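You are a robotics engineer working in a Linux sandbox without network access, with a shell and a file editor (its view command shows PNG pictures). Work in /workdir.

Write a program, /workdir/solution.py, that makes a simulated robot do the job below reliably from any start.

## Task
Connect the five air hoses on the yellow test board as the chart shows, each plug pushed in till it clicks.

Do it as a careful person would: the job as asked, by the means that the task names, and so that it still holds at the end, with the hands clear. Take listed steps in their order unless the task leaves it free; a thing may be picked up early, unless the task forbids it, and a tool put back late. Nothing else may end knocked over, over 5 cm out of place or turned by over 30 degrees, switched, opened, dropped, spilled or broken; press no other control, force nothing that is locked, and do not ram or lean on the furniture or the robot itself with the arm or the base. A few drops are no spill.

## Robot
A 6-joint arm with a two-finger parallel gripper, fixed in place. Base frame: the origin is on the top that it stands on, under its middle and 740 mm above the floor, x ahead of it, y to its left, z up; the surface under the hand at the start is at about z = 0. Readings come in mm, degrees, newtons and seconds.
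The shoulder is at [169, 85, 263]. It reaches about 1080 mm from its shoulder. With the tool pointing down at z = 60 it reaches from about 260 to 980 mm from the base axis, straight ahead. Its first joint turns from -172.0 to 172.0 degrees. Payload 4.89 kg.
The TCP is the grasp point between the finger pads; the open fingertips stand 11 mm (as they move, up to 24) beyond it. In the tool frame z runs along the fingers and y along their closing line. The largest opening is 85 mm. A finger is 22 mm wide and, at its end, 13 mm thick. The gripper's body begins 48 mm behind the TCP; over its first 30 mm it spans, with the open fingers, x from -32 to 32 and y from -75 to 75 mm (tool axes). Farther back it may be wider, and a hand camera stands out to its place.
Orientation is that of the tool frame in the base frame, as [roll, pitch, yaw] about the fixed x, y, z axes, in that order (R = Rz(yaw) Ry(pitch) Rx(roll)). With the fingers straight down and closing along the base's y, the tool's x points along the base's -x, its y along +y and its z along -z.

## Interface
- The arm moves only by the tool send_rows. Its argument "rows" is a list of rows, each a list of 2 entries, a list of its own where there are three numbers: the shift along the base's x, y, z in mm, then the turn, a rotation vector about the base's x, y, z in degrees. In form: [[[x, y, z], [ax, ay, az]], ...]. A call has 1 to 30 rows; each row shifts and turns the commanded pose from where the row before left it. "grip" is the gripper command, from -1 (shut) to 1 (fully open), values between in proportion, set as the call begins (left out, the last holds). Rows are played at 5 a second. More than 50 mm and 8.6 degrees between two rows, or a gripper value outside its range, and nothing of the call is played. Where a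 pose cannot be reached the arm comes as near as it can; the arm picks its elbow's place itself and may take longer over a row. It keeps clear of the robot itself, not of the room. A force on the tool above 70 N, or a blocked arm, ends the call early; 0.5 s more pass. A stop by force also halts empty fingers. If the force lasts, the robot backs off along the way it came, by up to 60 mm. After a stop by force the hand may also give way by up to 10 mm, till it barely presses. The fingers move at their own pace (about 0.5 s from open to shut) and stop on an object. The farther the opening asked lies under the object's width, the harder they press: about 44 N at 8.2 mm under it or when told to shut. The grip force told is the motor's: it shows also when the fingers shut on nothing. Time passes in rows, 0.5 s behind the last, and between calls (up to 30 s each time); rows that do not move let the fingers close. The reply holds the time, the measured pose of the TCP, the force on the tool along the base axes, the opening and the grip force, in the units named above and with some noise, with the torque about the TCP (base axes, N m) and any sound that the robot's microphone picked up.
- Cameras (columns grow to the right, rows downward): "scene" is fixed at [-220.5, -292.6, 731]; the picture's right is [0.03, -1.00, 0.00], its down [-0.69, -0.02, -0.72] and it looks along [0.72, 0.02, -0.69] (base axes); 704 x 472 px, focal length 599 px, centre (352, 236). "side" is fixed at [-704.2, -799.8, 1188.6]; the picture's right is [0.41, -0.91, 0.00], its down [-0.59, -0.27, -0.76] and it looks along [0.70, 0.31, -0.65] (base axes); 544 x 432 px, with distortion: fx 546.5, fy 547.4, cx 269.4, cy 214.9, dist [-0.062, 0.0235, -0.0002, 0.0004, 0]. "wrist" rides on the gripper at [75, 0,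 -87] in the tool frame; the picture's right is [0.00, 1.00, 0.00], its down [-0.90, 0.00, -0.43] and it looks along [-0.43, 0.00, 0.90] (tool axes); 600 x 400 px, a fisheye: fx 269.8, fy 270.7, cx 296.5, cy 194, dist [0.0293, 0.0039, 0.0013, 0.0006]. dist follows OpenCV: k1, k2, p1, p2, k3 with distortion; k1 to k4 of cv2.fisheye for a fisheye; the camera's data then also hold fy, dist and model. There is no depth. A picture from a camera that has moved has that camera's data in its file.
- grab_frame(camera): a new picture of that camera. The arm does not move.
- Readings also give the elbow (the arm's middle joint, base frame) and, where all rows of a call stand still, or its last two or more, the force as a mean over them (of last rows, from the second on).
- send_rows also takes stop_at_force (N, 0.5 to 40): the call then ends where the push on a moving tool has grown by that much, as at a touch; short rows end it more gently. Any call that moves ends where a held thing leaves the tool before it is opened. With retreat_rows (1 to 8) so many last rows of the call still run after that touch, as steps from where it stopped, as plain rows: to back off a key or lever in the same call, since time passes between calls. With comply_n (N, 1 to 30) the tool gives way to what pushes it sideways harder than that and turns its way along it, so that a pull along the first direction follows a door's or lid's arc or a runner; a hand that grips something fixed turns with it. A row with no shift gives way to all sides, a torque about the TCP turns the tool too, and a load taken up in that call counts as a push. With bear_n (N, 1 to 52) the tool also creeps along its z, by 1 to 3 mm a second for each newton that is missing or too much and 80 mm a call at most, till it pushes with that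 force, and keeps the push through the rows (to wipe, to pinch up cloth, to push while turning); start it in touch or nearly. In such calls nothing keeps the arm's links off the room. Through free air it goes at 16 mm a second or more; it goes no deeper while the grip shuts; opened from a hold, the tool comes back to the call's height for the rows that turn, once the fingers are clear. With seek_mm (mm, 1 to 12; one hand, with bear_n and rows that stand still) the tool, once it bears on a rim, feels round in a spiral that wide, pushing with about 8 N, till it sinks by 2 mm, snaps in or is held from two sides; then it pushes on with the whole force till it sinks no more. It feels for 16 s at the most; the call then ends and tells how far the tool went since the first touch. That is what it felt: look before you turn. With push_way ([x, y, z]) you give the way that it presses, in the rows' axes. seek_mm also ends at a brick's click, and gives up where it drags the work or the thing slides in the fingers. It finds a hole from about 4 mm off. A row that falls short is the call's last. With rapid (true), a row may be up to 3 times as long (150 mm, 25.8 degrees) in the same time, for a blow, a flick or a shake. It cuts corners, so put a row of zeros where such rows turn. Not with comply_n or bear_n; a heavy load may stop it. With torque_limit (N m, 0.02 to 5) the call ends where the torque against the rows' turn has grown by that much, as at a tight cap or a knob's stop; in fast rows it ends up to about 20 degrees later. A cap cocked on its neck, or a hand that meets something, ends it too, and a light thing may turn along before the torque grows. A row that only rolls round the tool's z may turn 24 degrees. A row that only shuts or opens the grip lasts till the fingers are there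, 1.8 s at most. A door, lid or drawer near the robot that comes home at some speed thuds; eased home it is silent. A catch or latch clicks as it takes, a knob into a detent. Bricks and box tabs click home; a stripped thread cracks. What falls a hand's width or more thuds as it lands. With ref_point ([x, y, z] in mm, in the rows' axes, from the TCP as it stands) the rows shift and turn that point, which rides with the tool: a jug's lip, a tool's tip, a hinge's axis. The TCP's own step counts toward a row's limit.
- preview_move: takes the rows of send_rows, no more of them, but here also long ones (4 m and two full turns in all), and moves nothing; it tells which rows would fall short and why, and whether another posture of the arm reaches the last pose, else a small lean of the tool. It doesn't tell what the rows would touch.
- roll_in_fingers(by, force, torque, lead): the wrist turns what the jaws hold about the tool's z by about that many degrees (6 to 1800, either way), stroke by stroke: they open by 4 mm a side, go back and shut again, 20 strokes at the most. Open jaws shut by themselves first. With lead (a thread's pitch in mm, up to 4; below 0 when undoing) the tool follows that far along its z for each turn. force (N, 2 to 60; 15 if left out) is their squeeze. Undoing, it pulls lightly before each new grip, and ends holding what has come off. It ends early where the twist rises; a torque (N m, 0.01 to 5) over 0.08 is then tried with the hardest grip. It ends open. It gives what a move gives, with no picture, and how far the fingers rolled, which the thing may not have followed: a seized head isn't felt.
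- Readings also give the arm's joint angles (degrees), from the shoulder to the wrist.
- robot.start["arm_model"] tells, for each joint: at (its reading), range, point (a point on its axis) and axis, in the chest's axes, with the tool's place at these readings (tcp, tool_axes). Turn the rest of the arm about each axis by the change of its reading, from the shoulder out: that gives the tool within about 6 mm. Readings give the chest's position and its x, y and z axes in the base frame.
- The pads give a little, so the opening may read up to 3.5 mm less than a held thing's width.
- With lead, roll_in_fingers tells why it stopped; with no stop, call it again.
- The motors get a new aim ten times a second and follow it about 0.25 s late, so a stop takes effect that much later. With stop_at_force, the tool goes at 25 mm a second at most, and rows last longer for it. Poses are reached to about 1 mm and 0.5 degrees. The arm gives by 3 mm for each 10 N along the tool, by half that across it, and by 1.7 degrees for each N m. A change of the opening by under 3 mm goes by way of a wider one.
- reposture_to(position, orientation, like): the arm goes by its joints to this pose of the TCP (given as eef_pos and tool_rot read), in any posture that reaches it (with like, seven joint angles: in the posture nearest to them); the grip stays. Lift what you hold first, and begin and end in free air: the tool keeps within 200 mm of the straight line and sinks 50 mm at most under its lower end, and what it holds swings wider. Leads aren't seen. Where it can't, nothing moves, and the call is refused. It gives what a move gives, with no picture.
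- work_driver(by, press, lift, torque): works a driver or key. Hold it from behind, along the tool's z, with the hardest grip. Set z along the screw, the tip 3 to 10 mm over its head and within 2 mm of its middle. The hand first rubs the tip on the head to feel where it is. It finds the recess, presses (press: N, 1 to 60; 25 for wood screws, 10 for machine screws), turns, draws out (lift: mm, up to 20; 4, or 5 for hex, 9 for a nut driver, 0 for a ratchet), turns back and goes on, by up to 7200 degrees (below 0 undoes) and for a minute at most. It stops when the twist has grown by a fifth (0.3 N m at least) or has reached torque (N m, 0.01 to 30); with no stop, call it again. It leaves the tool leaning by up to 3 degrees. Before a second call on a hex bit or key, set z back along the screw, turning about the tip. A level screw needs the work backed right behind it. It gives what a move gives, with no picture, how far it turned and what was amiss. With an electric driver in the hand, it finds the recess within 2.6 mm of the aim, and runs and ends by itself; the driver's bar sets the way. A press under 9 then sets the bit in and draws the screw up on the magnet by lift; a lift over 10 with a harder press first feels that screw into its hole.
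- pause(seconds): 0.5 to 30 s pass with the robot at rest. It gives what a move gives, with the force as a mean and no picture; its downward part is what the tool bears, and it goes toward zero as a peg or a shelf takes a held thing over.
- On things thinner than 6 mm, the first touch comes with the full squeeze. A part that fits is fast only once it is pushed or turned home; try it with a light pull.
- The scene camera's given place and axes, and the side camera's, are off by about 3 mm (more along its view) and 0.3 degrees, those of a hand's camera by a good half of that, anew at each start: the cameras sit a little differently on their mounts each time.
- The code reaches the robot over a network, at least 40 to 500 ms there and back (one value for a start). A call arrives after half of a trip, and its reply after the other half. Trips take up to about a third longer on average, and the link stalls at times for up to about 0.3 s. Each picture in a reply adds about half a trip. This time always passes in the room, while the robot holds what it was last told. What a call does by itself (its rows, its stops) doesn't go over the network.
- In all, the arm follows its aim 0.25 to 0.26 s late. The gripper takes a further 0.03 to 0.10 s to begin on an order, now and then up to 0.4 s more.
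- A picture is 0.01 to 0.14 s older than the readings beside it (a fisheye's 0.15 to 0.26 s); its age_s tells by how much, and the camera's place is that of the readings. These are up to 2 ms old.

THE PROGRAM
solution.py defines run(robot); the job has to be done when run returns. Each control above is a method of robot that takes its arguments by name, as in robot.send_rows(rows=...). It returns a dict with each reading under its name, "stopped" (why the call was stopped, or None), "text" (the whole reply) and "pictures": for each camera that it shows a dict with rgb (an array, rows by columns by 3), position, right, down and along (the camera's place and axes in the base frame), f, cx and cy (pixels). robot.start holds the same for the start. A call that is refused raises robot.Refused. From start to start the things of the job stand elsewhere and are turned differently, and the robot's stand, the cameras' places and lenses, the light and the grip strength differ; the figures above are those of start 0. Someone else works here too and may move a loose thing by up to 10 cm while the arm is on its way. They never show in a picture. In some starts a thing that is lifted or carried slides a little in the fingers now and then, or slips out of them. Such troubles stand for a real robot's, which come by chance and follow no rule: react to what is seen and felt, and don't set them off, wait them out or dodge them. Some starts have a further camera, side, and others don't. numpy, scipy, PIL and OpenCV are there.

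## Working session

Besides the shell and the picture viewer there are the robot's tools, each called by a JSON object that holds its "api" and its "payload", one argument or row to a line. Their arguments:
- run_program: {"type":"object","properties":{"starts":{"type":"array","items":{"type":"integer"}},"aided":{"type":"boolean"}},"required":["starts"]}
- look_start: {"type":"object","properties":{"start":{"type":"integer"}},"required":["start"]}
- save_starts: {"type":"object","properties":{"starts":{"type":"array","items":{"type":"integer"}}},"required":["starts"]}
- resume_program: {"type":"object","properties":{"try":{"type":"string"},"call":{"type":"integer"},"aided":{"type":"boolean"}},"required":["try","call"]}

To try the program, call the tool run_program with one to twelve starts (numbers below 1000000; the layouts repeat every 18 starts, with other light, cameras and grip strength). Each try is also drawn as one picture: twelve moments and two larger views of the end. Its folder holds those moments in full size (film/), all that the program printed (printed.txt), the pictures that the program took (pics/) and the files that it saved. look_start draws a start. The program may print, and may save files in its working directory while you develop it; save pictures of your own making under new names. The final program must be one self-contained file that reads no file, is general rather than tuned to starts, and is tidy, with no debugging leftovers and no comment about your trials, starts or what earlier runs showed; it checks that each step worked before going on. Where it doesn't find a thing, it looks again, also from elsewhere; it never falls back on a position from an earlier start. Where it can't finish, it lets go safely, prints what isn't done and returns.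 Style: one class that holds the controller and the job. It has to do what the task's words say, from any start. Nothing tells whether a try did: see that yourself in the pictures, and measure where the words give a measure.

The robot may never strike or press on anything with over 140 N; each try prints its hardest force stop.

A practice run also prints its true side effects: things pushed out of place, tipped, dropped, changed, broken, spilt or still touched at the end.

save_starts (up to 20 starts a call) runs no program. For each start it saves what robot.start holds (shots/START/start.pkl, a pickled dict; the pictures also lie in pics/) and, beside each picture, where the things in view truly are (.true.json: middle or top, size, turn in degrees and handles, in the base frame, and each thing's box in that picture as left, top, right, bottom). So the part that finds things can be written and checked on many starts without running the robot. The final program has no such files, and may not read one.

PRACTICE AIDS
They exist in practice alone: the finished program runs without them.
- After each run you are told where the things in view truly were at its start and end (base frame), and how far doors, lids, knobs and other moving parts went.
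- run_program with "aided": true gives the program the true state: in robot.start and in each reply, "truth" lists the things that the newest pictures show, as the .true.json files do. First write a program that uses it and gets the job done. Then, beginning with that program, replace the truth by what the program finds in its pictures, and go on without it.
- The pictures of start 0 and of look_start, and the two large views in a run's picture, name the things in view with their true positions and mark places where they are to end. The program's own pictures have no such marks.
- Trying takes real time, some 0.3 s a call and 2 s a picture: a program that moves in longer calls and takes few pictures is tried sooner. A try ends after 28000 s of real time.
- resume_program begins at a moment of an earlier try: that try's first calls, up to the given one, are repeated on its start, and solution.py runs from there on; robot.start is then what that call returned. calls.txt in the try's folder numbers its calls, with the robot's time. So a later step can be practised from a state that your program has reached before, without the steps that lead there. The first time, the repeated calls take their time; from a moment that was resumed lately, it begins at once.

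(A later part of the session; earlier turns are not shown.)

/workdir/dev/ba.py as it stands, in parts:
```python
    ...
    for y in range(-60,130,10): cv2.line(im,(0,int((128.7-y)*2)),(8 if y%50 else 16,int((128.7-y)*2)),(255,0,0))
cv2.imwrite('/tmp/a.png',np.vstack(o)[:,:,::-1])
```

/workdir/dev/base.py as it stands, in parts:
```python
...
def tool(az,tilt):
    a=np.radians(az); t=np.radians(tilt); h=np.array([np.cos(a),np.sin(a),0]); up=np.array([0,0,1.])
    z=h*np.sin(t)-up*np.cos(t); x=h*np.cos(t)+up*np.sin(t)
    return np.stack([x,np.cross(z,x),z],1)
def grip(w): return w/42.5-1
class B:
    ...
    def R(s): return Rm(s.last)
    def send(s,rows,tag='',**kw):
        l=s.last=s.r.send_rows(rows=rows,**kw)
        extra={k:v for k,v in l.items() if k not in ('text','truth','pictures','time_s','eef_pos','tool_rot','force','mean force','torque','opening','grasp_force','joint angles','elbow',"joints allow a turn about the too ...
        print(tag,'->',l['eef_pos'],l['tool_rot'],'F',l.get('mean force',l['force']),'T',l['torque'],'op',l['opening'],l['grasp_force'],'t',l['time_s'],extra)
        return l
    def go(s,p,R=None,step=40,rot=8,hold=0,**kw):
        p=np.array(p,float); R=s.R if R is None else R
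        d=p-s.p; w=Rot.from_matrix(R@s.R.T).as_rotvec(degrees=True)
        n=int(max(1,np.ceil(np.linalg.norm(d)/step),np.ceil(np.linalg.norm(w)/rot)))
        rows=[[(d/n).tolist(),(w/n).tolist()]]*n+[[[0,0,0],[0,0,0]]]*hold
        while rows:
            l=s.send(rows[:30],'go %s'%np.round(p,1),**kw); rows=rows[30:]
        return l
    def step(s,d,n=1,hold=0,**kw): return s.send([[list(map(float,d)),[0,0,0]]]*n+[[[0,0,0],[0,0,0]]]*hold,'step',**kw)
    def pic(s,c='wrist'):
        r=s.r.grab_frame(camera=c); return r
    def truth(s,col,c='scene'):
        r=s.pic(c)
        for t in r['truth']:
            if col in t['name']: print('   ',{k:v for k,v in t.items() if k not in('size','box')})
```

{"api": "run_program", "payload": {
  "starts": [1],
  "aided": true
}}

```text
start 1: the program ran to its end; ended at 62 s after 56 calls; force stops 0; side effects: none; picture: runs/004_start1/film.png
truly, at the start (base frame, mm): green air hose middle [436.0, -244.0, 4.0]; green hose plug middle [245.0, -237.0, 7.0], turned -179.0 degrees; green hose plug middle [627.0, -252.0, 7.0], turned 175.0 degrees; orange air hose middle [557.0, -361.0, 4.0]; orange hose plug middle [366.0, -364.0, 7.0], turned 175.0 degrees; orange hose plug middle [748.0, -355.0, 7.0], turned -178.0 degrees; yellow air hose middle [471.0, -287.0, 4.0]; yellow hose plug middle [280.0, -289.0, 7.0], turned 174.0 degrees; yellow hose plug middle [662.0, -285.0, 7.0], turned 176.0 degrees; red air hose middle [505.0, -222.0, 4.0]; red hose plug middle [317.0, -187.0, 7.0], turned 170.0 degrees; red hose plug middle [695.0, -232.0, 7.0], turned 176.0 degrees; blue air hose middle [424.0, -328.0, 4.0]; blue hose plug middle [237.0, -360.0, 7.0], turned -149.0 degrees; blue hose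 plug middle [615.0, -324.0, 7.0], turned 152.0 degrees; air plan chart middle [431.0, 107.0, 133.0], turned 10.0 degrees
truly, at the end (base frame, mm): green air hose middle [436.0, -244.0, 4.0]; green hose plug middle [245.0, -237.0, 7.0], turned -179.0 degrees; green hose plug middle [627.0, -252.0, 7.0], turned 175.0 degrees; orange air hose middle [557.0, -361.0, 4.0]; orange hose plug middle [366.0, -364.0, 7.0], turned 175.0 degrees; orange hose plug middle [748.0, -355.0, 7.0], turned -178.0 degrees; yellow air hose middle [464.0, -287.0, 4.0]; yellow hose plug middle [273.0, -287.0, 7.0], turned 177.0 degrees; yellow hose plug middle [655.0, -285.0, 7.0], turned 179.0 degrees; red air hose middle [505.0, -222.0, 4.0]; red hose plug middle [317.0, -187.0, 7.0], turned 170.0 degrees; red hose plug middle [695.0, -232.0, 7.0], turned 176.0 degrees; blue air hose middle [424.0, -328.0, 4.0]; blue hose plug middle [237.0, -360.0, 7.0], turned -149.0 degrees; blue hose plug middle [615.0, -324.0, 7.0], turned 152.0 degrees; air plan chart middle [458.0, 104.0, 133.0], turned 10.0 degrees
2, 0.01] op 0.0 19.3 t 43.9 {}
step -> [477.9, -146.6, 74.6] [-179.6, 40.1, -89.7] F [-0.1, -0.37, -0.04] T [-0.05, -0.02, -0.02] op 0.0 18.3 t 45.2 {}
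step -> [478.0, -147.0, 74.0] [-179.6, 40.1, -89.7] F [-0.62, -0.77, 1.26] T [-0.01, -0.02, 0.0] op 0.0 18.4 t 46.5 {}
step -> [478.0, -147.0, 74.0] [-179.5, 40.1, -89.7] F [0.33, -1.95, 3.26] T [0.01, 0.01, -0.01] op 0.0 18.2 t 47.7 {}
step -> [477.7, -147.5, 73.5] [-179.5, 40.1, -89.7] F [-0.2, -2.29, 5.86] T [0.02, 0.05, -0.01] op 0.0 18.7 t 49.0 {}
step -> [477.4, -148.2, 72.8] [-179.5, 40.1, -89.7] F [-1.53, -3.31, 7.44] T [0.07, 0.01, 0.02] op 0.0 18.8 t 50.3 {}
step -> [477.7, -148.7, 72.4] [-179.6, 40.1, -89.8] F [-2.74, -3.65, 8.59] T [0.06, 0.04, 0.02] op 0.0 18.2 t 51.5 {}
    {'name': 'yellow air hose', 'centre': [464.0, -287.0, 4.0], 'corners': [[292.0, -287.0, 7.0], [636.0, -285.0, 7.0], [636.0, -285.0, 7.0], [292.0, -287.0, 7.0]], 'top_z': 7.0}
    {'name': 'yellow hose plug', 'centre': [273.0, -287.0, 7.0], 'yaw': 177.0, 'tilt': 90, 'foot_top_z': [0.0, 14.0]}
    {'name': 'yellow hose plug', 'centre': [655.0, -285.0, 7.0], 'yaw': 179.0, 'tilt': 90, 'foot_top_z': [0.0, 14.0]}
step -> [477.2, -147.7, 73.2] [-179.5, 40.0, -89.7] F [-0.31, -2.75, 1.84] T [-0.07, 0.02, 0.0] op 0.0 18.9 t 53.7 {}
step -> [477.9, -146.3, 72.2] [-179.5, 40.0, -89.7] F [-0.54, -0.71, 0.59] T [-0.02, 0.04, -0.03] op 24.0 0.1 t 55.3 {}
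go [ 477.6 -184.9  118.2] -> [477.7, -184.7, 118.3] [-179.5, 40.0, -89.7] F [0.11, -0.11, 0.39] T [0.01, -0.01, 0.0] op 24.0 0.1 t 57.6 {}
    {'name': 'yellow air hose', 'centre': [464.0, -287.0, 4.0], 'corners': [[292.0, -287.0, 7.0], [636.0, -285.0, 7.0], [636.0, -285.0, 7.0], [292.0, -287.0, 7.0]], 'top_z': 7.0}
    {'name': 'yellow hose plug', 'centre': [273.0, -287.0, 7.0], 'yaw': 177.0, 'tilt': 90, 'foot_top_z': [0.0, 14.0]}
    {'name': 'yellow hose plug', 'centre': [655.0, -285.0, 7.0], 'yaw': 179.0, 'tilt': 90, 'foot_top_z': [0.0, 14.0]}
go [ 480. -250.  300.] -> [480.0, -250.4, 300.8] [-180.0, 0.1, -90.1] F [-0.07, -0.12, 0.2] T [-0.01, 0.0, 0.03] op 24.0 0.2 t 61.0 {}
    {'name': 'yellow air hose', 'centre': [464.0, -287.0, 4.0], 'corners': [[292.0, -287.0, 7.0], [636.0, -285.0, 7.0], [636.0, -285.0, 7.0], [292.0, -287.0, 7.0]], 'top_z': 7.0}
    {'name': 'yellow hose plug', 'centre': [273.0, -287.0, 7.0], 'yaw': 177.0, 'tilt': 90, 'foot_top_z': [0.0, 14.0]}
    {'name': 'yellow hose plug', 'centre': [655.0, -285.0, 7.0], 'yaw': 179.0, 'tilt': 90, 'foot_top_z': [0.0, 14.0]}
```

```bash
cd /workdir/runs/004_start1 && cut -c1-200 printed.txt | head -9; ls pics | grep png | tr '\n' ' '; cat > /workdir/dev/mont.py <<'EOF'
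import sys,cv2,numpy as np
# usage: mont.py cols scale crop(x0,y0,x1,y1|-) files...
cols=int(sys.argv[1]); sc=float(sys.argv[2]); crop=sys.argv[3]; ims=[]
for f in sys.argv[4:]:
    im=cv2.imread(f)
    if crop!='-':
        x0,y0,x1,y1=map(int,crop.split(',')); im=im[y0:y1,x0:x1]
    im=cv2.resize(im,None,fx=sc,fy=sc,interpolation=cv2.INTER_CUBIC if sc>1 else cv2.INTER_AREA)
    cv2.putText(im,f.split('/')[-1][:-4],(3,14),0,0.5,(255,255,255),3); cv2.putText(im,f.split('/')[-1][:-4],(3,14),0,0.5,(0,0,0),1); ims.append(im)
h=max(i.shape[0] for i in ims); w=max(i.shape[1] for i in ims)
ims=[cv2.copyMakeBorder(i,0,h-i.shape[0],0,w-i.shape[1],0) for i in ims]
while len(ims)%cols: ims.append(np.zeros_like(ims[0]))
cv2.imwrite('/tmp/a.png',np.vstack([np.hstack(ims[i:i+cols]) for i in range(0,len(ims),cols)]))
EOF
python3 /workdir/dev/mont.py 4 1.6 200,130,400,330 $(ls pics/*wrist.png | sed -n 2,5p)
```

```text
go [ 450. -200.  300.] -> [450.8, -200.6, 299.5] [179.8, 0.0, 180.0] F [0.4, 0.0, 0.3] T [0.0, 0.02, -0.02] op 27.4 0.0 t 2.4 {}
go [ 315.3 -289.    85.4] -> [313.9, -288.4, 86.7] [-179.6, -49.9, 179.8] F [-0.37, -0.3, -0.46] T [-0.01, 0.04, -0.01] op 27.4 0.0 t 4.8 {}
go [ 295.3 -289.    40.4] -> [295.6, -288.8, 40.4] [179.5, -50.1, -179.6] F [0.17, -0.06, -0.74] T [0.02, -0.01, -0.03] op 27.4 0.1 t 6.5 {}
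go [ 295.3 -289.    25.4] -> [295.5, -288.2, 24.8] [-179.8, -49.9, 179.8] F [0.01, 0.28, -0.04] T [0.01, 0.03, 0.0] op 27.4 0.0 t 8.7 {}
step -> [295.5, -288.2, 24.8] [-179.8, -49.9, 179.8] F [-0.08, 0.02, 0.06] T [-0.01, 0.03, -0.01] op 14.0 22.8 t 10.6 {}
loc [-5.24384349 -0.77064343 21.41000267]
go [ 295.5 -288.2  124.8] -> [295.7, -288.9, 124.7] [-179.8, -49.9, 179.8] F [-0.08, 0.2, 0.86] T [0.0, 0.05, 0.0] op 0.0 18.8 t 12.9 {'stopped': 'stopped in row 5: the held thing left the tool; the c
    {'name': 'yellow air hose', 'centre': [464.0, -287.0, 4.0], 'corners': [[292.0, -287.0, 7.0], [636.0, -285.0, 7.0], [636.0, -285.0, 7.0], [292.0, -287.0, 7.0]], 'top_z': 7.0}
    {'name': 'yellow hose plug', 'centre': [273.0, -287.0, 7.0], 'yaw': 177.0, 'tilt': 90, 'foot_top_z': [0.0, 14.0]}
000_scene.png 000_side.png 000_wrist.png 003_wrist.png 006_wrist.png 008_wrist.png 010_wrist.png 013_wrist.png 014_scene.png 016_scene.png 018_scene.png 019_wrist.png 020_side.png 022_wrist.png 023_scene.png 052_wrist.png 053_scene.png 056_wrist.png 059_wrist.png 060_scene.png 062_wrist.png 063_scene.png 064_side.png 
```

View /tmp/a.png

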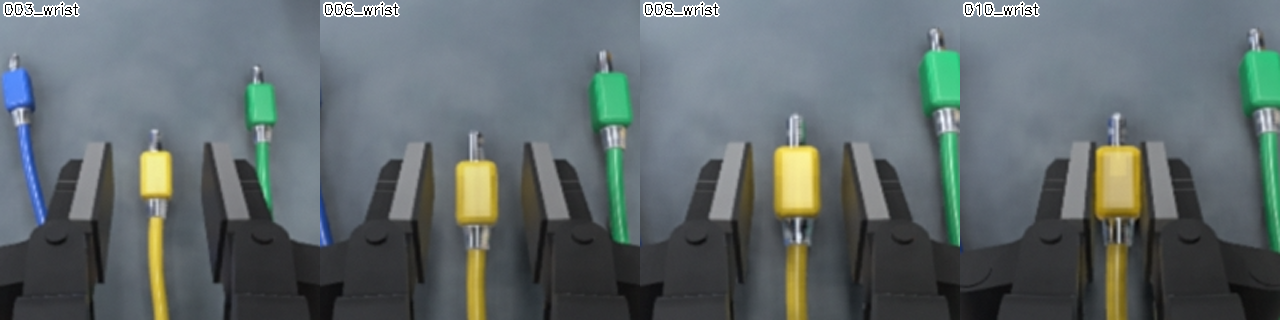

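```bash
cd /workdir && cat dev/base.py > solution.py; cat >> solution.py <<'EOF'
def run(robot):
    b=B(robot)
    b.go([450,-200,300],grip=grip(16))
    for tilt,w in [(0,16),(0,28),(30,16),(50,16),(50,28),(60,16),(-30,16)]:
        b.go([800,-280,50],tool(180,tilt),grip=grip(w))
        b.go([800,-280,33],tool(180,tilt),hold=1)
        l=b.step([0,0,-1],20,stop_at_force=5)
        b.step([0,0,0],2)
        print('TILT',tilt,w,b.last['eef_pos'][2],b.last['mean force'])
        b.step([0,0,20],1)
    b.go([500,-280,150],tool(180,30),grip=grip(28))
    for col,th,du,h in [('yellow',40,0,0.5),('green',45,0,0.5),('blue',50,0,0.5)]:
        T=b.pic('scene')['truth']
        pl=min([t for t in T if t['name']==col+' hose plug'],key=lambda t:t['centre'][0]); ho=[t for t in T if t['name']==col+' air hose'][0]
        c=np.array(pl['centre']); e=min(np.array(ho['corners']),key=lambda q:np.linalg.norm(q-c)); a=c-e; a[2]=0; a/=np.linalg.norm(a)
        C=c-a*2.5; R=tool(np.degrees(np.arctan2(a[1],a[0])),90-th)
        C1=C+a*du; C1[2]=4
        tcp=C1-R@np.array([-11,0,22.])
        b.go(tcp+[20,0,60],R,grip=grip(28))
        b.go(tcp,R,step=15,hold=1)
        b.step([0,0,-1],20,stop_at_force=3); b.step([0,0,0],2)
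        b.step([0,0,h+0.5],1,hold=2)
        b.step([0,0,0],5,grip=-1); b.pic()
        b.step([0,0,0],5)
        b.step([0,0,5],3,hold=2); b.pic()
        b.step([0,0,20],4,hold=2); b.pic(); b.truth(col)
        b.step([0,0,-23],4,hold=2)
        b.step([0,0,0],3,grip=grip(28))
        b.step([0,0,30],2)
EOF
```

```text
(no output)
```

{"api": "run_program", "payload": {
  "starts": [1],
  "aided": true
}}

```text
start 1: the program ran to its end; ended at 122 s after 88 calls; force stops 0; side effects: none; picture: runs/005_start1/film.png
truly, at the start (base frame, mm): green air hose middle [436.0, -244.0, 4.0]; green hose plug middle [245.0, -237.0, 7.0], turned -179.0 degrees; green hose plug middle [627.0, -252.0, 7.0], turned 175.0 degrees; orange air hose middle [557.0, -361.0, 4.0]; orange hose plug middle [366.0, -364.0, 7.0], turned 175.0 degrees; orange hose plug middle [748.0, -355.0, 7.0], turned -178.0 degrees; yellow air hose middle [471.0, -287.0, 4.0]; yellow hose plug middle [280.0, -289.0, 7.0], turned 174.0 degrees; yellow hose plug middle [662.0, -285.0, 7.0], turned 176.0 degrees; red air hose middle [505.0, -222.0, 4.0]; red hose plug middle [317.0, -187.0, 7.0], turned 170.0 degrees; red hose plug middle [695.0, -232.0, 7.0], turned 176.0 degrees; blue air hose middle [424.0, -328.0, 4.0]; blue hose plug middle [237.0, -360.0, 7.0], turned -149.0 degrees; blue hose plug middle [615.0, -324.0, 7.0], turned 152.0 degrees; air plan chart middle [431.0, 107.0, 133.0], turned 10.0 degrees
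truly, at the end (base frame, mm): green air hose middle [435.0, -246.0, 4.0]; green hose plug middle [244.0, -237.0, 7.0], turned 178.0 degrees; green hose plug middle [626.0, -252.0, 7.0], turned 177.0 degrees; orange air hose middle [557.0, -361.0, 4.0]; orange hose plug middle [366.0, -364.0, 7.0], turned 175.0 degrees; orange hose plug middle [748.0, -355.0, 7.0], turned -178.0 degrees; yellow air hose middle [471.0, -288.0, 4.0]; yellow hose plug middle [280.0, -289.0, 7.0], turned 175.0 degrees; yellow hose plug middle [662.0, -285.0, 7.0], turned 179.0 degrees; red air hose middle [505.0, -222.0, 4.0]; red hose plug middle [317.0, -187.0, 7.0], turned 169.0 degrees; red hose plug middle [695.0, -232.0, 7.0], turned 177.0 degrees; blue air hose middle [424.0, -330.0, 4.0]; blue hose plug middle [236.0, -360.0, 7.0], turned -152.0 degrees; blue hose plug middle [615.0, -318.0, 7.0], turned 165.0 degrees
5] T [-0.01, -0.01, 0.01] op 13.9 22.8 t 99.4 {}
step -> [255.8, -238.2, 27.8] [179.8, -45.1, 176.8] F [-0.15, 0.02, -0.16] T [-0.01, 0.0, 0.0] op 28.0 0.1 t 100.8 {}
step -> [256.0, -237.6, 88.7] [179.9, -44.9, 176.8] F [0.4, 0.8, -0.5] T [-0.01, 0.01, -0.01] op 28.0 0.1 t 101.9 {}
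go [ 264.9 -357.9   87.9] -> [264.2, -358.0, 88.8] [179.5, -40.1, -165.1] F [0.3, -0.4, 0.3] T [-0.01, -0.01, 0.02] op 28.0 0.1 t 103.6 {}
go [ 244.9 -357.9   27.9] -> [245.5, -358.3, 27.9] [-179.8, -40.1, -165.5] F [1.1, 0.6, 0.5] T [-0.04, 0.02, -0.03] op 28.0 0.1 t 105.5 {}
step -> [245.9, -358.5, 25.4] [-179.8, -40.1, -165.4] F [1.1, -0.8, 1.7] T [0.03, 0.0, 0.01] op 28.0 0.0 t 107.0 {'stopped': "stopped in row 4: the force on the tool changed by as much as was asked; the commanded pose now lies on the row's line, as far along as the tool got", 'stopped in row 4': "the force on the tool changed by as much as was asked; the commanded pose now lies on the row's line, as far along as the tool got"}
step -> [245.8, -358.5, 25.4] [-179.8, -40.1, -165.5] F [-0.02, -0.16, 0.54] T [0.03, 0.01, 0.02] op 28.0 0.0 t 108.1 {}
step -> [245.6, -358.7, 26.4] [-179.7, -40.1, -165.5] F [-0.19, 0.1, -0.1] T [-0.03, 0.0, 0.0] op 28.0 0.0 t 109.4 {}
step -> [245.7, -358.7, 26.5] [-179.7, -40.1, -165.5] F [-0.04, 0.31, 0.24] T [0.02, 0.0, 0.01] op 13.8 22.7 t 111.2 {}
step -> [245.6, -358.7, 26.5] [-179.7, -40.1, -165.5] F [-0.02, 0.0, 0.16] T [0.01, 0.02, 0.02] op 13.8 22.6 t 113.2 {}
step -> [245.7, -358.7, 40.4] [-179.7, -40.1, -165.5] F [-0.09, 0.22, -0.43] T [0.01, -0.03, -0.01] op 13.8 23.0 t 114.8 {}
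step -> [245.3, -358.1, 121.6] [-179.6, -40.1, -165.4] F [0.25, -0.01, 0.01] T [-0.01, 0.01, 0.07] op 13.8 22.6 t 116.9 {}
    {'name': 'blue air hose', 'centre': [415.0, -332.0, 48.0], 'corners': [[256.0, -355.0, 102.0], [579.0, -321.0, 8.0], [579.0, -321.0, 8.0], [256.0, -355.0, 102.0]], 'top_z': 102.0}
    {'name': 'blue hose plug', 'centre': [237.0, -360.0, 102.0], 'yaw': -167.0, 'tilt': 91, 'foot_top_z': [95.0, 110.0]}
    {'name': 'blue hose plug', 'centre': [598.0, -321.0, 7.0], 'yaw': 2.0, 'tilt': 88, 'foot_top_z': [0.0, 15.0]}
step -> [244.9, -358.3, 29.0] [-179.6, -40.0, -165.4] F [0.07, -0.39, -0.28] T [0.03, -0.02, 0.02] op 13.8 23.2 t 119.3 {}
step -> [244.9, -358.3, 29.1] [-179.6, -40.0, -165.4] F [0.0, -0.17, 0.15] T [-0.02, 0.0, -0.01] op 27.9 0.1 t 120.7 {}
step -> [244.9, -358.7, 89.4] [-179.4, -39.9, -165.5] F [-0.1, -0.4, 0.2] T [0.03, 0.05, -0.01] op 27.9 0.1 t 121.8 {}
```

```bash
cd /workdir/runs/005_start1 && grep TILT printed.txt; tail -n 42 printed.txt | grep -v "air hose" | cut -c1-190
```

```text
TILT 0 16 24.4 [-0.01, -0.17, -0.01]
TILT 0 28 23.7 [-0.23, -0.39, 0.17]
TILT 30 16 26.5 [-0.39, 0.44, 0.04]
TILT 50 16 27.0 [0.07, -0.19, -0.02]
TILT 50 28 26.3 [0.18, 0.16, -0.04]
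TILT 60 16 26.5 [0.3, -0.31, 0.43]
TILT -30 16 26.5 [-0.56, -0.21, 0.47]
step -> [293.4, -289.6, 23.6] [-180.0, -50.2, -179.9] F [0.22, 0.08, 0.29] T [-0.01, 0.01, 0.01] op 27.6 0.0 t 68.6 {}
step -> [293.7, -289.6, 24.6] [-180.0, -50.2, -179.9] F [-0.26, 0.06, 0.18] T [0.03, 0.03, -0.01] op 27.6 0.1 t 69.9 {}
step -> [293.8, -289.6, 24.6] [-180.0, -50.2, -179.9] F [0.0, 0.24, 0.0] T [-0.01, -0.01, 0.02] op 13.9 23.1 t 71.8 {}
step -> [293.8, -289.6, 24.6] [-180.0, -50.2, -179.9] F [-0.09, 0.02, 0.15] T [0.0, -0.02, -0.01] op 13.9 23.0 t 73.7 {}
step -> [293.5, -289.3, 39.3] [-180.0, -50.2, -179.9] F [0.01, -0.01, -0.14] T [-0.01, 0.0, 0.03] op 13.9 22.2 t 75.4 {}
step -> [292.9, -290.0, 120.1] [-180.0, -50.2, -179.9] F [0.14, -0.08, 0.15] T [0.01, 0.02, 0.04] op 13.9 22.6 t 77.5 {}
    {'name': 'yellow hose plug', 'centre': [279.0, -290.0, 103.0], 'yaw': -137.0, 'tilt': 91, 'foot_top_z': [95.0, 110.0]}
    {'name': 'yellow hose plug', 'centre': [644.0, -285.0, 7.0], 'yaw': 1.0, 'tilt': 88, 'foot_top_z': [0.0, 15.0]}
step -> [293.3, -289.3, 27.3] [-180.0, -50.2, -179.9] F [0.18, -0.01, -0.56] T [0.02, -0.02, 0.03] op 13.9 22.7 t 79.8 {}
step -> [293.4, -289.3, 27.3] [-180.0, -50.2, -179.9] F [0.21, -0.06, -0.19] T [0.01, -0.01, -0.04] op 27.9 0.1 t 81.2 {}
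step -> [293.5, -290.0, 87.7] [-179.9, -50.0, -179.9] F [0.1, -0.1, -0.2] T [0.01, 0.0, -0.01] op 27.9 0.0 t 82.3 {}
go [ 275.3 -237.5   87.3] -> [274.4, -236.8, 87.8] [180.0, -45.0, 177.1] F [0.2, 0.3, 0.0] T [0.01, -0.04, 0.0] op 27.9 0.0 t 83.7 {}
go [ 255.3 -237.5   27.3] -> [256.3, -237.1, 27.1] [179.8, -45.1, 177.2] F [0.3, 0.0, -0.2] T [-0.01, -0.01, 0.03] op 27.9 0.2 t 85.6 {}
step -> [256.7, -237.9, 24.7] [179.8, -45.1, 177.2] F [0.6, -0.4, 0.9] T [-0.02, 0.04, 0.02] op 27.9 0.2 t 87.1 {'stopped': "stopped in row 4: the force on the tool changed by as much as was
step -> [256.7, -237.9, 24.7] [179.8, -45.1, 177.2] F [-0.22, 0.35, 0.24] T [0.01, -0.04, -0.02] op 27.9 0.0 t 88.2 {}
step -> [256.9, -237.8, 25.6] [179.8, -45.1, 177.2] F [-0.12, 0.03, -0.02] T [-0.02, 0.06, 0.0] op 27.9 0.0 t 89.5 {}
step -> [256.9, -237.9, 25.6] [179.8, -45.1, 176.8] F [0.07, 0.07, 0.04] T [0.03, 0.01, 0.01] op 13.9 22.8 t 91.3 {}
step -> [256.9, -237.8, 25.6] [179.8, -45.1, 176.8] F [-0.24, -0.16, -0.14] T [0.0, -0.01, 0.03] op 13.9 22.8 t 93.2 {}
step -> [256.6, -237.8, 40.6] [179.8, -45.1, 176.8] F [0.13, 0.18, -0.29] T [0.03, -0.05, 0.01] op 13.9 22.9 t 94.9 {}
step -> [256.0, -238.6, 121.1] [179.8, -45.1, 176.8] F [0.24, 0.12, -0.01] T [-0.01, 0.0, 0.03] op 13.9 22.4 t 97.0 {}
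    {'name': 'green hose plug', 'centre': [245.0, -238.0, 103.0], 'yaw': 78.0, 'tilt': 90, 'foot_top_z': [96.0, 110.0]}
    {'name': 'green hose plug', 'centre': [611.0, -251.0, 8.0], 'yaw': -2.0, 'tilt': 85, 'foot_top_z': [-1.0, 16.0]}
step -> [255.8, -238.2, 27.7] [179.8, -45.1, 176.8] F [0.21, -0.5, -0.65] T [-0.01, -0.01, 0.01] op 13.9 22.8 t 99.4 {}
step -> [255.8, -238.2, 27.8] [179.8, -45.1, 176.8] F [-0.15, 0.02, -0.16] T [-0.01, 0.0, 0.0] op 28.0 0.1 t 100.8 {}
step -> [256.0, -237.6, 88.7] [179.9, -44.9, 176.8] F [0.4, 0.8, -0.5] T [-0.01, 0.01, -0.01] op 28.0 0.1 t 101.9 {}
go [ 264.9 -357.9   87.9] -> [264.2, -358.0, 88.8] [179.5, -40.1, -165.1] F [0.3, -0.4, 0.3] T [-0.01, -0.01, 0.02] op 28.0 0.1 t 103.6 {}
go [ 244.9 -357.9   27.9] -> [245.5, -358.3, 27.9] [-179.8, -40.1, -165.5] F [1.1, 0.6, 0.5] T [-0.04, 0.02, -0.03] op 28.0 0.1 t 105.5 {}
step -> [245.9, -358.5, 25.4] [-179.8, -40.1, -165.4] F [1.1, -0.8, 1.7] T [0.03, 0.0, 0.01] op 28.0 0.0 t 107.0 {'stopped': "stopped in row 4: the force on the tool changed by as much as wa
step -> [245.8, -358.5, 25.4] [-179.8, -40.1, -165.5] F [-0.02, -0.16, 0.54] T [0.03, 0.01, 0.02] op 28.0 0.0 t 108.1 {}
step -> [245.6, -358.7, 26.4] [-179.7, -40.1, -165.5] F [-0.19, 0.1, -0.1] T [-0.03, 0.0, 0.0] op 28.0 0.0 t 109.4 {}
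step -> [245.7, -358.7, 26.5] [-179.7, -40.1, -165.5] F [-0.04, 0.31, 0.24] T [0.02, 0.0, 0.01] op 13.8 22.7 t 111.2 {}
step -> [245.6, -358.7, 26.5] [-179.7, -40.1, -165.5] F [-0.02, 0.0, 0.16] T [0.01, 0.02, 0.02] op 13.8 22.6 t 113.2 {}
step -> [245.7, -358.7, 40.4] [-179.7, -40.1, -165.5] F [-0.09, 0.22, -0.43] T [0.01, -0.03, -0.01] op 13.8 23.0 t 114.8 {}
step -> [245.3, -358.1, 121.6] [-179.6, -40.1, -165.4] F [0.25, -0.01, 0.01] T [-0.01, 0.01, 0.07] op 13.8 22.6 t 116.9 {}
    {'name': 'blue hose plug', 'centre': [237.0, -360.0, 102.0], 'yaw': -167.0, 'tilt': 91, 'foot_top_z': [95.0, 110.0]}
    {'name': 'blue hose plug', 'centre': [598.0, -321.0, 7.0], 'yaw': 2.0, 'tilt': 88, 'foot_top_z': [0.0, 15.0]}
step -> [244.9, -358.3, 29.0] [-179.6, -40.0, -165.4] F [0.07, -0.39, -0.28] T [0.03, -0.02, 0.02] op 13.8 23.2 t 119.3 {}
step -> [244.9, -358.3, 29.1] [-179.6, -40.0, -165.4] F [0.0, -0.17, 0.15] T [-0.02, 0.0, -0.01] op 27.9 0.1 t 120.7 {}
step -> [244.9, -358.7, 89.4] [-179.4, -39.9, -165.5] F [-0.1, -0.4, 0.2] T [0.03, 0.05, -0.01] op 27.9 0.1 t 121.8 {}
```

```bash
cd /workdir/runs/005_start1 && grep -B4 "TILT 50 16\|TILT 60" printed.txt | cut -c1-170; cd /workdir; cat dev/base.py > solution.py; sed -i "s/l\['time_s'\],extra)/l['time_s'],str(extra)[:150])/" dev/base.py solution.py; cat >> solution.py <<'EOF'
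def run(robot):
    b=B(robot)
    th=42; a=np.array([-1.,0,0]); up=np.array([0,0,1.])
    C=np.array([280.,-289,7])-a*2.5
    R=tool(180,90-th)
    C1=C-a*1; C1[2]=0.7
    tcp=C1-R@np.array([-11,0,24.3])
    b.go([450,-200,300],grip=grip(28))
    b.go(tcp+[20,0,60],R)
    b.go(tcp+[0,0,10],R,hold=1)
    b.go(tcp,R,step=5,hold=1,stop_at_force=5)
    b.step([0,0,0],4,grip=-1); b.pic()
    Rg=b.R; loc=Rg.T@(C-b.p); print('loc',loc)
    b.go(b.p+[0,0,100],step=20,hold=2); b.pic(); b.truth('yellow')
    if b.last['opening']<5: return
    S=np.array([478.8,-129,52.2])
    b.go([380,-250,180],tool(225,0),step=25,hold=2); b.truth('yellow')
    R=tool(270,-th)
    def at(h): return S+up*(h+23.5)-R@loc
    b.go(at(60),R,step=25,hold=2); b.truth('yellow'); b.pic(); b.pic('side')
    b.go(at(5),R,step=15,hold=2); b.pic(); b.truth('yellow')
    b.go(at(3),R,step=15,hold=2)
    for i in range(25):
        l=b.step([0,0,-1],1,hold=2)
        if l['force'][2]>30: break
    b.pic(); b.truth('yellow')
    b.step([0,0,1],3,hold=2)
    b.step([0,0,0],4,grip=grip(24)); b.pic()
    b.go(b.p-b.R[:,2]*60,step=15,hold=2); b.pic(); b.truth('yellow')
    b.go([480,-250,300],tool(270,0),hold=5); b.pic(); b.truth('yellow'); b.pic('side')
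EOF
```

```text
go [ 800. -280.   50.] -> [798.7, -279.6, 46.6] [-179.9, -32.4, -180.0] F [0.4, 0.7, -1.2] T [-0.01, -0.01, 0.02] op 15.6 0.1 t 26.4 {'out of reach, approached as far as 
go [ 800. -280.   33.] -> [797.1, -278.6, 45.8] [179.9, -32.7, 180.0] F [-0.3, -0.5, 0.5] T [0.0, 0.01, 0.01] op 15.6 0.1 t 27.3 {'out of reach, approached as far as the 
step -> [796.8, -278.5, 27.0] [-180.0, -32.6, 180.0] F [0.1, -0.1, 0.1] T [-0.03, 0.02, 0.03] op 15.6 0.0 t 32.0 {}
step -> [796.8, -278.4, 27.0] [-180.0, -32.6, 180.0] F [0.07, -0.19, -0.02] T [-0.01, -0.01, 0.02] op 15.6 0.1 t 33.0 {}
TILT 50 16 27.0 [0.07, -0.19, -0.02]
--
go [ 800. -280.   50.] -> [795.4, -277.9, 46.4] [-179.6, -33.5, 179.8] F [-0.1, -0.4, -0.3] T [0.05, -0.01, 0.04] op 15.6 0.0 t 44.1 {'out of reach, approached as far as 
go [ 800. -280.   33.] -> [794.0, -278.3, 45.9] [-179.7, -33.6, 179.8] F [1.2, 0.1, 0.6] T [-0.01, -0.02, -0.01] op 15.6 0.0 t 44.9 {'out of reach, approached as far as t
step -> [794.0, -278.1, 26.5] [-179.7, -33.5, 179.8] F [0.6, -0.7, 1.2] T [0.01, -0.01, -0.03] op 15.6 0.0 t 49.6 {}
step -> [794.0, -278.1, 26.5] [-179.7, -33.5, 179.8] F [0.3, -0.31, 0.43] T [0.0, 0.0, 0.0] op 15.6 0.1 t 50.7 {}
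TILT 60 16 26.5 [0.3, -0.31, 0.43]
```

{"api": "run_program", "payload": {
  "starts": [1]
}}

```text
start 1: the program crashed; ended at 12 s after 9 calls; force stops 0; side effects: yellow hose a is still touched; picture: runs/006_start1/film.png
truly, at the start (base frame, mm): green air hose middle [436.0, -244.0, 4.0]; green hose plug middle [245.0, -237.0, 7.0], turned -179.0 degrees; green hose plug middle [627.0, -252.0, 7.0], turned 175.0 degrees; orange air hose middle [557.0, -361.0, 4.0]; orange hose plug middle [366.0, -364.0, 7.0], turned 175.0 degrees; orange hose plug middle [748.0, -355.0, 7.0], turned -178.0 degrees; yellow air hose middle [471.0, -287.0, 4.0]; yellow hose plug middle [280.0, -289.0, 7.0], turned 174.0 degrees; yellow hose plug middle [662.0, -285.0, 7.0], turned 176.0 degrees; red air hose middle [505.0, -222.0, 4.0]; red hose plug middle [317.0, -187.0, 7.0], turned 170.0 degrees; red hose plug middle [695.0, -232.0, 7.0], turned 176.0 degrees; blue air hose middle [424.0, -328.0, 4.0]; blue hose plug middle [237.0, -360.0, 7.0], turned -149.0 degrees; blue hose plug middle [615.0, -324.0, 7.0], turned 152.0 degrees; air plan chart middle [431.0, 107.0, 133.0], turned 10.0 degrees
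truly, at the end (base frame, mm): green air hose middle [436.0, -244.0, 4.0]; green hose plug middle [245.0, -237.0, 7.0], turned -179.0 degrees; green hose plug middle [627.0, -252.0, 7.0], turned 175.0 degrees; orange air hose middle [557.0, -361.0, 4.0]; orange hose plug middle [366.0, -364.0, 7.0], turned 175.0 degrees; orange hose plug middle [748.0, -355.0, 7.0], turned -178.0 degrees; yellow air hose middle [460.0, -287.0, 51.0]; yellow hose plug middle [280.0, -288.0, 107.0], turned 177.0 degrees; yellow hose plug middle [644.0, -286.0, 8.0], turned 0.0 degrees; red air hose middle [505.0, -222.0, 4.0]; red hose plug middle [317.0, -187.0, 7.0], turned 170.0 degrees; red hose plug middle [695.0, -232.0, 7.0], turned 176.0 degrees; blue air hose middle [424.0, -328.0, 4.0]; blue hose plug middle [237.0, -360.0, 7.0], turned -149.0 degrees; blue hose plug middle [615.0, -324.0, 7.0], turned 152.0 degrees; air plan chart middle [455.0, 104.0, 133.0], turned 10.0 degrees
go [ 450. -200.  300.] -> [450.8, -200.6, 299.5] [179.8, 0.0, 180.0] F [0.4, 0.0, 0.3] T [0.0, 0.02, -0.02] op 27.4 0.0 t 2.4 {}
go [ 314.2 -289.    85.1] -> [313.2, -288.8, 86.7] [-179.8, -48.0, 179.9] F [0.3, -0.1, 0.1] T [0.02, -0.02, -0.03] op 27.4 0.0 t 4.5 {}
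go [ 294.2 -289.    35.1] -> [294.9, -288.6, 35.5] [-179.8, -48.1, 180.0] F [-0.5, 0.0, -0.5] T [-0.02, -0.02, -0.01] op 27.4 0.0 t 5.8 {}
go [ 294.2 -289.    25.1] -> [293.8, -288.9, 24.2] [-179.8, -48.1, 180.0] F [0.2, -1.1, 1.0] T [0.0, -0.03, -0.03] op 27.4 0.0 t 7.2 {}
step -> [294.0, -288.8, 24.5] [-179.9, -48.0, 180.0] F [0.77, 0.31, 1.51] T [0.02, -0.01, -0.02] op 13.9 22.9 t 8.9 {}
loc [-5.31003247 -0.16464641 20.25626932]
go [ 294.  -288.8  124.5] -> [293.7, -288.0, 123.8] [-179.8, -48.1, 180.0] F [-0.06, 0.0, 0.17] T [0.01, 0.0, 0.03] op 13.9 22.7 t 11.2 {}
Traceback (most recent call last):
  File "solution.py", line 49, in run
    b.go(b.p+[0,0,100],step=20,hold=2); b.pic(); b.truth('yellow')
                                                 ~~~~~~~^^^^^^^^^^
  File "solution.py", line 34, in truth
    for t in r['truth']:
             ~^^^^^^^^^
KeyError: 'truth'
```

{"api": "run_program", "payload": {
  "starts": [1],
  "aided": true
}}

```text
start 1: the program ran to its end; ended at 64 s after 56 calls; force stops 0; side effects: none; picture: runs/007_start1/film.png
truly, at the start (base frame, mm): green air hose middle [436.0, -244.0, 4.0]; green hose plug middle [245.0, -237.0, 7.0], turned -179.0 degrees; green hose plug middle [627.0, -252.0, 7.0], turned 175.0 degrees; orange air hose middle [557.0, -361.0, 4.0]; orange hose plug middle [366.0, -364.0, 7.0], turned 175.0 degrees; orange hose plug middle [748.0, -355.0, 7.0], turned -178.0 degrees; yellow air hose middle [471.0, -287.0, 4.0]; yellow hose plug middle [280.0, -289.0, 7.0], turned 174.0 degrees; yellow hose plug middle [662.0, -285.0, 7.0], turned 176.0 degrees; red air hose middle [505.0, -222.0, 4.0]; red hose plug middle [317.0, -187.0, 7.0], turned 170.0 degrees; red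 hose plug middle [695.0, -232.0, 7.0], turned 176.0 degrees; blue air hose middle [424.0, -328.0, 4.0]; blue hose plug middle [237.0, -360.0, 7.0], turned -149.0 degrees; blue hose plug middle [615.0, -324.0, 7.0], turned 152.0 degrees; air plan chart middle [431.0, 107.0, 133.0], turned 10.0 degrees
truly, at the end (base frame, mm): green air hose middle [436.0, -244.0, 4.0]; green hose plug middle [245.0, -237.0, 7.0], turned -179.0 degrees; green hose plug middle [627.0, -252.0, 7.0], turned 175.0 degrees; orange air hose middle [557.0, -361.0, 4.0]; orange hose plug middle [366.0, -364.0, 7.0], turned 175.0 degrees; orange hose plug middle [748.0, -355.0, 7.0], turned -178.0 degrees; yellow air hose middle [589.0, -175.0, 109.0]; yellow hose plug middle [480.0, -129.0, 61.0], turned 90.0 degrees; yellow hose plug middle [718.0, -250.0, 16.0], turned -132.0 degrees; red air hose middle [505.0, -219.0, 4.0]; red hose plug middle [317.0, -187.0, 7.0], turned 166.0 degrees; red hose plug middle [695.0, -224.0, 7.0], turned -180.0 degrees; blue air hose middle [424.0, -328.0, 4.0]; blue hose plug middle [237.0, -360.0, 7.0], turned -149.0 degrees; blue hose plug middle [615.0, -324.0, 7.0], turned 152.0 degrees; air plan chart middle [458.0, 104.0, 133.0], turned 9.0 degrees
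ep -> [479.4, -146.6, 74.8] [-179.3, 42.6, -89.7] F [5.2, 2.58, 17.11] T [0.32, -0.06, -0.1] op 13.9 23.3 t 47.0 {}
step -> [479.5, -146.7, 74.7] [-179.2, 42.7, -89.7] F [5.29, 3.04, 20.19] T [0.39, -0.11, -0.06] op 13.9 23.1 t 48.2 {}
step -> [479.6, -146.7, 73.9] [-179.5, 42.7, -89.8] F [2.51, 2.44, 22.06] T [0.38, -0.01, -0.05] op 13.9 22.7 t 49.5 {}
step -> [479.5, -146.8, 73.3] [-179.5, 42.7, -89.8] F [1.81, 2.24, 21.94] T [0.39, 0.0, 0.0] op 13.9 23.3 t 50.7 {}
step -> [479.8, -146.8, 72.8] [-179.5, 42.7, -89.8] F [2.0, 2.48, 22.37] T [0.41, 0.01, -0.06] op 13.9 23.0 t 52.0 {}
step -> [479.8, -147.0, 70.3] [-179.4, 42.6, -89.7] F [2.6, 1.38, 18.55] T [0.34, -0.04, -0.02] op 13.9 22.9 t 53.3 {}
    {'name': 'yellow air hose', 'centre': [588.0, -176.0, 109.0], 'corners': [[706.0, -243.0, 28.0], [706.0, -243.0, 28.0], [479.0, -129.0, 80.0], [479.0, -129.0, 80.0]], 'top_z': 156.0}
    {'name': 'yellow hose plug', 'centre': [480.0, -129.0, 61.0], 'yaw': 90.0, 'tilt': 0, 'foot_top_z': [40.0, 82.0]}
    {'name': 'yellow hose plug', 'centre': [718.0, -250.0, 16.0], 'yaw': -132.0, 'tilt': 48, 'foot_top_z': [-5.0, 36.0]}
step -> [479.7, -146.8, 70.4] [-179.3, 42.2, -89.7] F [7.02, 0.79, 7.01] T [0.15, -0.06, -0.13] op 13.9 22.8 t 55.4 {}
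step -> [479.7, -146.8, 70.4] [-179.3, 42.3, -89.8] F [0.22, -0.14, 0.15] T [0.01, 0.01, 0.03] op 23.9 0.0 t 57.5 {}
go [ 479.1 -187.2  114.8] -> [476.9, -186.0, 112.3] [-180.0, 42.1, -89.7] F [-0.04, 0.12, 0.15] T [0.03, -0.02, 0.0] op 23.9 0.0 t 59.8 {}
    {'name': 'yellow air hose', 'centre': [589.0, -175.0, 109.0], 'corners': [[706.0, -242.0, 28.0], [706.0, -242.0, 28.0], [480.0, -129.0, 80.0], [480.0, -129.0, 80.0]], 'top_z': 156.0}
    {'name': 'yellow hose plug', 'centre': [480.0, -129.0, 61.0], 'yaw': 90.0, 'tilt': 0, 'foot_top_z': [40.0, 82.0]}
    {'name': 'yellow hose plug', 'centre': [718.0, -250.0, 16.0], 'yaw': -132.0, 'tilt': 48, 'foot_top_z': [-5.0, 36.0]}
go [ 480. -250.  300.] -> [480.9, -250.2, 300.0] [-179.8, -0.1, -90.2] F [-0.05, -0.01, 0.26] T [0.02, -0.02, 0.03] op 23.9 0.0 t 63.1 {}
    {'name': 'yellow air hose', 'centre': [589.0, -175.0, 109.0], 'corners': [[706.0, -242.0, 28.0], [706.0, -242.0, 28.0], [480.0, -129.0, 80.0], [480.0, -129.0, 80.0]], 'top_z': 156.0}
    {'name': 'yellow hose plug', 'centre': [480.0, -129.0, 61.0], 'yaw': 90.0, 'tilt': 0, 'foot_top_z': [40.0, 82.0]}
    {'name': 'yellow hose plug', 'centre': [718.0, -250.0, 16.0], 'yaw': -132.0, 'tilt': 48, 'foot_top_z': [-5.0, 36.0]}
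```

```bash
cd /workdir/runs/007_start1 && sed -n '7,100p' printed.txt | grep -v "air hose" | cut -c1-175; ls pics | grep png | tr '\n' ' '
```

```text
go [ 294.  -288.6  124.2] -> [293.8, -288.2, 124.2] [-180.0, -48.0, -179.9] F [-0.01, 0.12, 0.17] T [-0.02, 0.02, -0.05] op 13.9 22.6 t 11.1 {}
    {'name': 'yellow hose plug', 'centre': [280.0, -288.0, 107.0], 'yaw': -172.0, 'tilt': 90, 'foot_top_z': [100.0, 114.0]}
    {'name': 'yellow hose plug', 'centre': [643.0, -285.0, 7.0], 'yaw': 0.0, 'tilt': 88, 'foot_top_z': [0.0, 15.0]}
go [ 380. -250.  180.] -> [380.4, -250.7, 180.1] [-179.9, -0.1, -135.1] F [0.19, 0.22, -0.18] T [0.04, 0.02, -0.01] op 13.9 22.9 t 14.4 {}
    {'name': 'yellow hose plug', 'centre': [383.0, -248.0, 158.0], 'yaw': 45.0, 'tilt': 42, 'foot_top_z': [138.0, 178.0]}
    {'name': 'yellow hose plug', 'centre': [664.0, -234.0, 15.0], 'yaw': 3.0, 'tilt': 51, 'foot_top_z': [-5.0, 35.0]}
go [ 478.4 -146.2  147.2] -> [478.8, -146.2, 147.2] [-179.8, 42.3, -89.9] F [-0.19, 0.12, -0.16] T [0.02, 0.03, 0.0] op 13.9 22.9 t 17.4 {}
    {'name': 'yellow hose plug', 'centre': [479.0, -129.0, 133.0], 'yaw': 90.0, 'tilt': 0, 'foot_top_z': [112.0, 154.0]}
    {'name': 'yellow hose plug', 'centre': [667.0, -234.0, 20.0], 'yaw': -134.0, 'tilt': 25, 'foot_top_z': [-2.0, 42.0]}
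go [ 478.4 -146.2   92.2] -> [478.9, -146.1, 92.5] [179.6, 41.8, -90.2] F [-0.04, -0.22, -0.54] T [0.02, 0.03, -0.01] op 13.9 22.8 t 20.0 {}
    {'name': 'yellow hose plug', 'centre': [479.0, -129.0, 78.0], 'yaw': 90.0, 'tilt': 1, 'foot_top_z': [57.0, 100.0]}
    {'name': 'yellow hose plug', 'centre': [710.0, -248.0, 17.0], 'yaw': -132.0, 'tilt': 44, 'foot_top_z': [-4.0, 37.0]}
go [ 478.4 -146.2   90.2] -> [477.7, -146.5, 89.8] [-179.8, 42.0, -89.8] F [-0.26, -0.03, -0.25] T [0.01, 0.02, 0.01] op 13.9 22.8 t 21.7 {}
step -> [477.9, -146.4, 88.6] [-179.8, 42.0, -89.8] F [-0.24, 0.17, -0.61] T [0.05, -0.01, 0.01] op 13.9 23.3 t 23.0 {}
step -> [477.9, -146.5, 87.6] [-179.8, 42.0, -89.8] F [-0.01, 0.19, -0.16] T [-0.01, -0.01, 0.03] op 13.9 22.8 t 24.2 {}
step -> [477.9, -146.5, 86.8] [-179.7, 42.0, -89.8] F [0.97, -0.4, 0.53] T [0.01, 0.01, -0.04] op 13.9 22.9 t 25.5 {}
step -> [478.3, -146.5, 86.4] [-179.6, 42.1, -89.7] F [1.14, 0.74, 2.44] T [0.06, -0.03, -0.06] op 13.9 23.1 t 26.8 {}
step -> [479.5, -146.3, 85.7] [-179.4, 42.2, -89.7] F [4.01, 1.67, 2.72] T [0.1, -0.1, -0.07] op 13.9 22.5 t 28.0 {}
step -> [479.3, -146.2, 84.4] [-179.4, 42.2, -89.7] F [4.13, 1.5, 2.73] T [0.11, -0.13, -0.06] op 13.9 22.3 t 29.3 {}
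step -> [479.4, -146.2, 84.2] [-179.4, 42.2, -89.7] F [3.74, 1.8, 3.22] T [0.11, -0.1, -0.09] op 13.9 22.8 t 30.5 {}
step -> [479.5, -146.1, 83.4] [-179.3, 42.1, -89.7] F [4.26, -0.54, 3.17] T [0.06, -0.18, -0.09] op 13.9 22.5 t 31.8 {}
step -> [479.3, -146.1, 82.0] [-179.0, 42.1, -89.5] F [6.74, 0.19, 3.18] T [0.06, -0.19, -0.12] op 13.9 23.0 t 33.0 {}
step -> [479.4, -146.3, 81.5] [-179.2, 42.1, -89.6] F [4.91, -0.13, 3.73] T [0.05, -0.18, -0.1] op 13.9 23.2 t 34.3 {}
step -> [479.6, -146.2, 80.3] [-179.3, 42.2, -89.6] F [4.15, -0.06, 6.83] T [0.14, -0.1, -0.08] op 13.9 22.5 t 35.6 {}
step -> [479.6, -146.2, 80.3] [-179.3, 42.2, -89.6] F [4.35, -0.09, 6.55] T [0.11, -0.16, -0.11] op 13.9 22.7 t 36.8 {}
step -> [479.3, -146.2, 79.9] [-179.3, 42.3, -89.6] F [3.37, 0.21, 8.79] T [0.18, -0.12, -0.04] op 13.9 22.8 t 38.1 {}
step -> [479.5, -146.3, 79.0] [-179.4, 42.5, -89.7] F [2.79, 2.35, 10.82] T [0.25, -0.07, -0.06] op 13.9 23.3 t 39.4 {}
step -> [479.6, -146.3, 77.5] [-179.4, 42.3, -89.6] F [3.3, 0.97, 8.73] T [0.18, -0.14, -0.1] op 13.9 22.6 t 40.7 {}
step -> [479.7, -146.2, 76.4] [-179.4, 42.3, -89.7] F [3.78, 0.27, 8.66] T [0.18, -0.1, -0.06] op 13.9 22.6 t 41.9 {'heard': 'snap'}
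step -> [479.7, -146.2, 76.1] [-179.4, 42.3, -89.7] F [3.53, 0.18, 8.8] T [0.21, -0.1, -0.04] op 13.9 22.9 t 43.2 {}
step -> [479.5, -146.5, 74.9] [-179.4, 42.3, -89.7] F [3.26, 0.33, 10.47] T [0.22, -0.05, -0.08] op 13.9 23.0 t 44.4 {}
step -> [479.5, -146.6, 74.9] [-179.5, 42.5, -89.7] F [2.85, 1.1, 13.63] T [0.29, -0.06, -0.09] op 13.9 23.1 t 45.7 {}
step -> [479.4, -146.6, 74.8] [-179.3, 42.6, -89.7] F [5.2, 2.58, 17.11] T [0.32, -0.06, -0.1] op 13.9 23.3 t 47.0 {}
step -> [479.5, -146.7, 74.7] [-179.2, 42.7, -89.7] F [5.29, 3.04, 20.19] T [0.39, -0.11, -0.06] op 13.9 23.1 t 48.2 {}
step -> [479.6, -146.7, 73.9] [-179.5, 42.7, -89.8] F [2.51, 2.44, 22.06] T [0.38, -0.01, -0.05] op 13.9 22.7 t 49.5 {}
step -> [479.5, -146.8, 73.3] [-179.5, 42.7, -89.8] F [1.81, 2.24, 21.94] T [0.39, 0.0, 0.0] op 13.9 23.3 t 50.7 {}
step -> [479.8, -146.8, 72.8] [-179.5, 42.7, -89.8] F [2.0, 2.48, 22.37] T [0.41, 0.01, -0.06] op 13.9 23.0 t 52.0 {}
step -> [479.8, -147.0, 70.3] [-179.4, 42.6, -89.7] F [2.6, 1.38, 18.55] T [0.34, -0.04, -0.02] op 13.9 22.9 t 53.3 {}
    {'name': 'yellow hose plug', 'centre': [480.0, -129.0, 61.0], 'yaw': 90.0, 'tilt': 0, 'foot_top_z': [40.0, 82.0]}
    {'name': 'yellow hose plug', 'centre': [718.0, -250.0, 16.0], 'yaw': -132.0, 'tilt': 48, 'foot_top_z': [-5.0, 36.0]}
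step -> [479.7, -146.8, 70.4] [-179.3, 42.2, -89.7] F [7.02, 0.79, 7.01] T [0.15, -0.06, -0.13] op 13.9 22.8 t 55.4 {}
step -> [479.7, -146.8, 70.4] [-179.3, 42.3, -89.8] F [0.22, -0.14, 0.15] T [0.01, 0.01, 0.03] op 23.9 0.0 t 57.5 {}
go [ 479.1 -187.2  114.8] -> [476.9, -186.0, 112.3] [-180.0, 42.1, -89.7] F [-0.04, 0.12, 0.15] T [0.03, -0.02, 0.0] op 23.9 0.0 t 59.8 {}
    {'name': 'yellow hose plug', 'centre': [480.0, -129.0, 61.0], 'yaw': 90.0, 'tilt': 0, 'foot_top_z': [40.0, 82.0]}
    {'name': 'yellow hose plug', 'centre': [718.0, -250.0, 16.0], 'yaw': -132.0, 'tilt': 48, 'foot_top_z': [-5.0, 36.0]}
go [ 480. -250.  300.] -> [480.9, -250.2, 300.0] [-179.8, -0.1, -90.2] F [-0.05, -0.01, 0.26] T [0.02, -0.02, 0.03] op 23.9 0.0 t 63.1 {}
    {'name': 'yellow hose plug', 'centre': [480.0, -129.0, 61.0], 'yaw': 90.0, 'tilt': 0, 'foot_top_z': [40.0, 82.0]}
    {'name': 'yellow hose plug', 'centre': [718.0, -250.0, 16.0], 'yaw': -132.0, 'tilt': 48, 'foot_top_z': [-5.0, 36.0]}
000_scene.png 000_side.png 000_wrist.png 007_wrist.png 010_wrist.png 011_scene.png 013_scene.png 015_scene.png 016_wrist.png 017_side.png 019_wrist.png 020_scene.png 052_wrist.png 053_scene.png 056_wrist.png 059_wrist.png 060_scene.png 062_wrist.png 063_scene.png 064_side.png 
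```

```bash
cd /workdir/runs/007_start1/pics && python3 /workdir/dev/mont.py 3 0.8 - 013_scene.png 015_scene.png 063_scene.png 019_wrist.png 059_wrist.png 062_wrist.png
```

```text
(no output)
```

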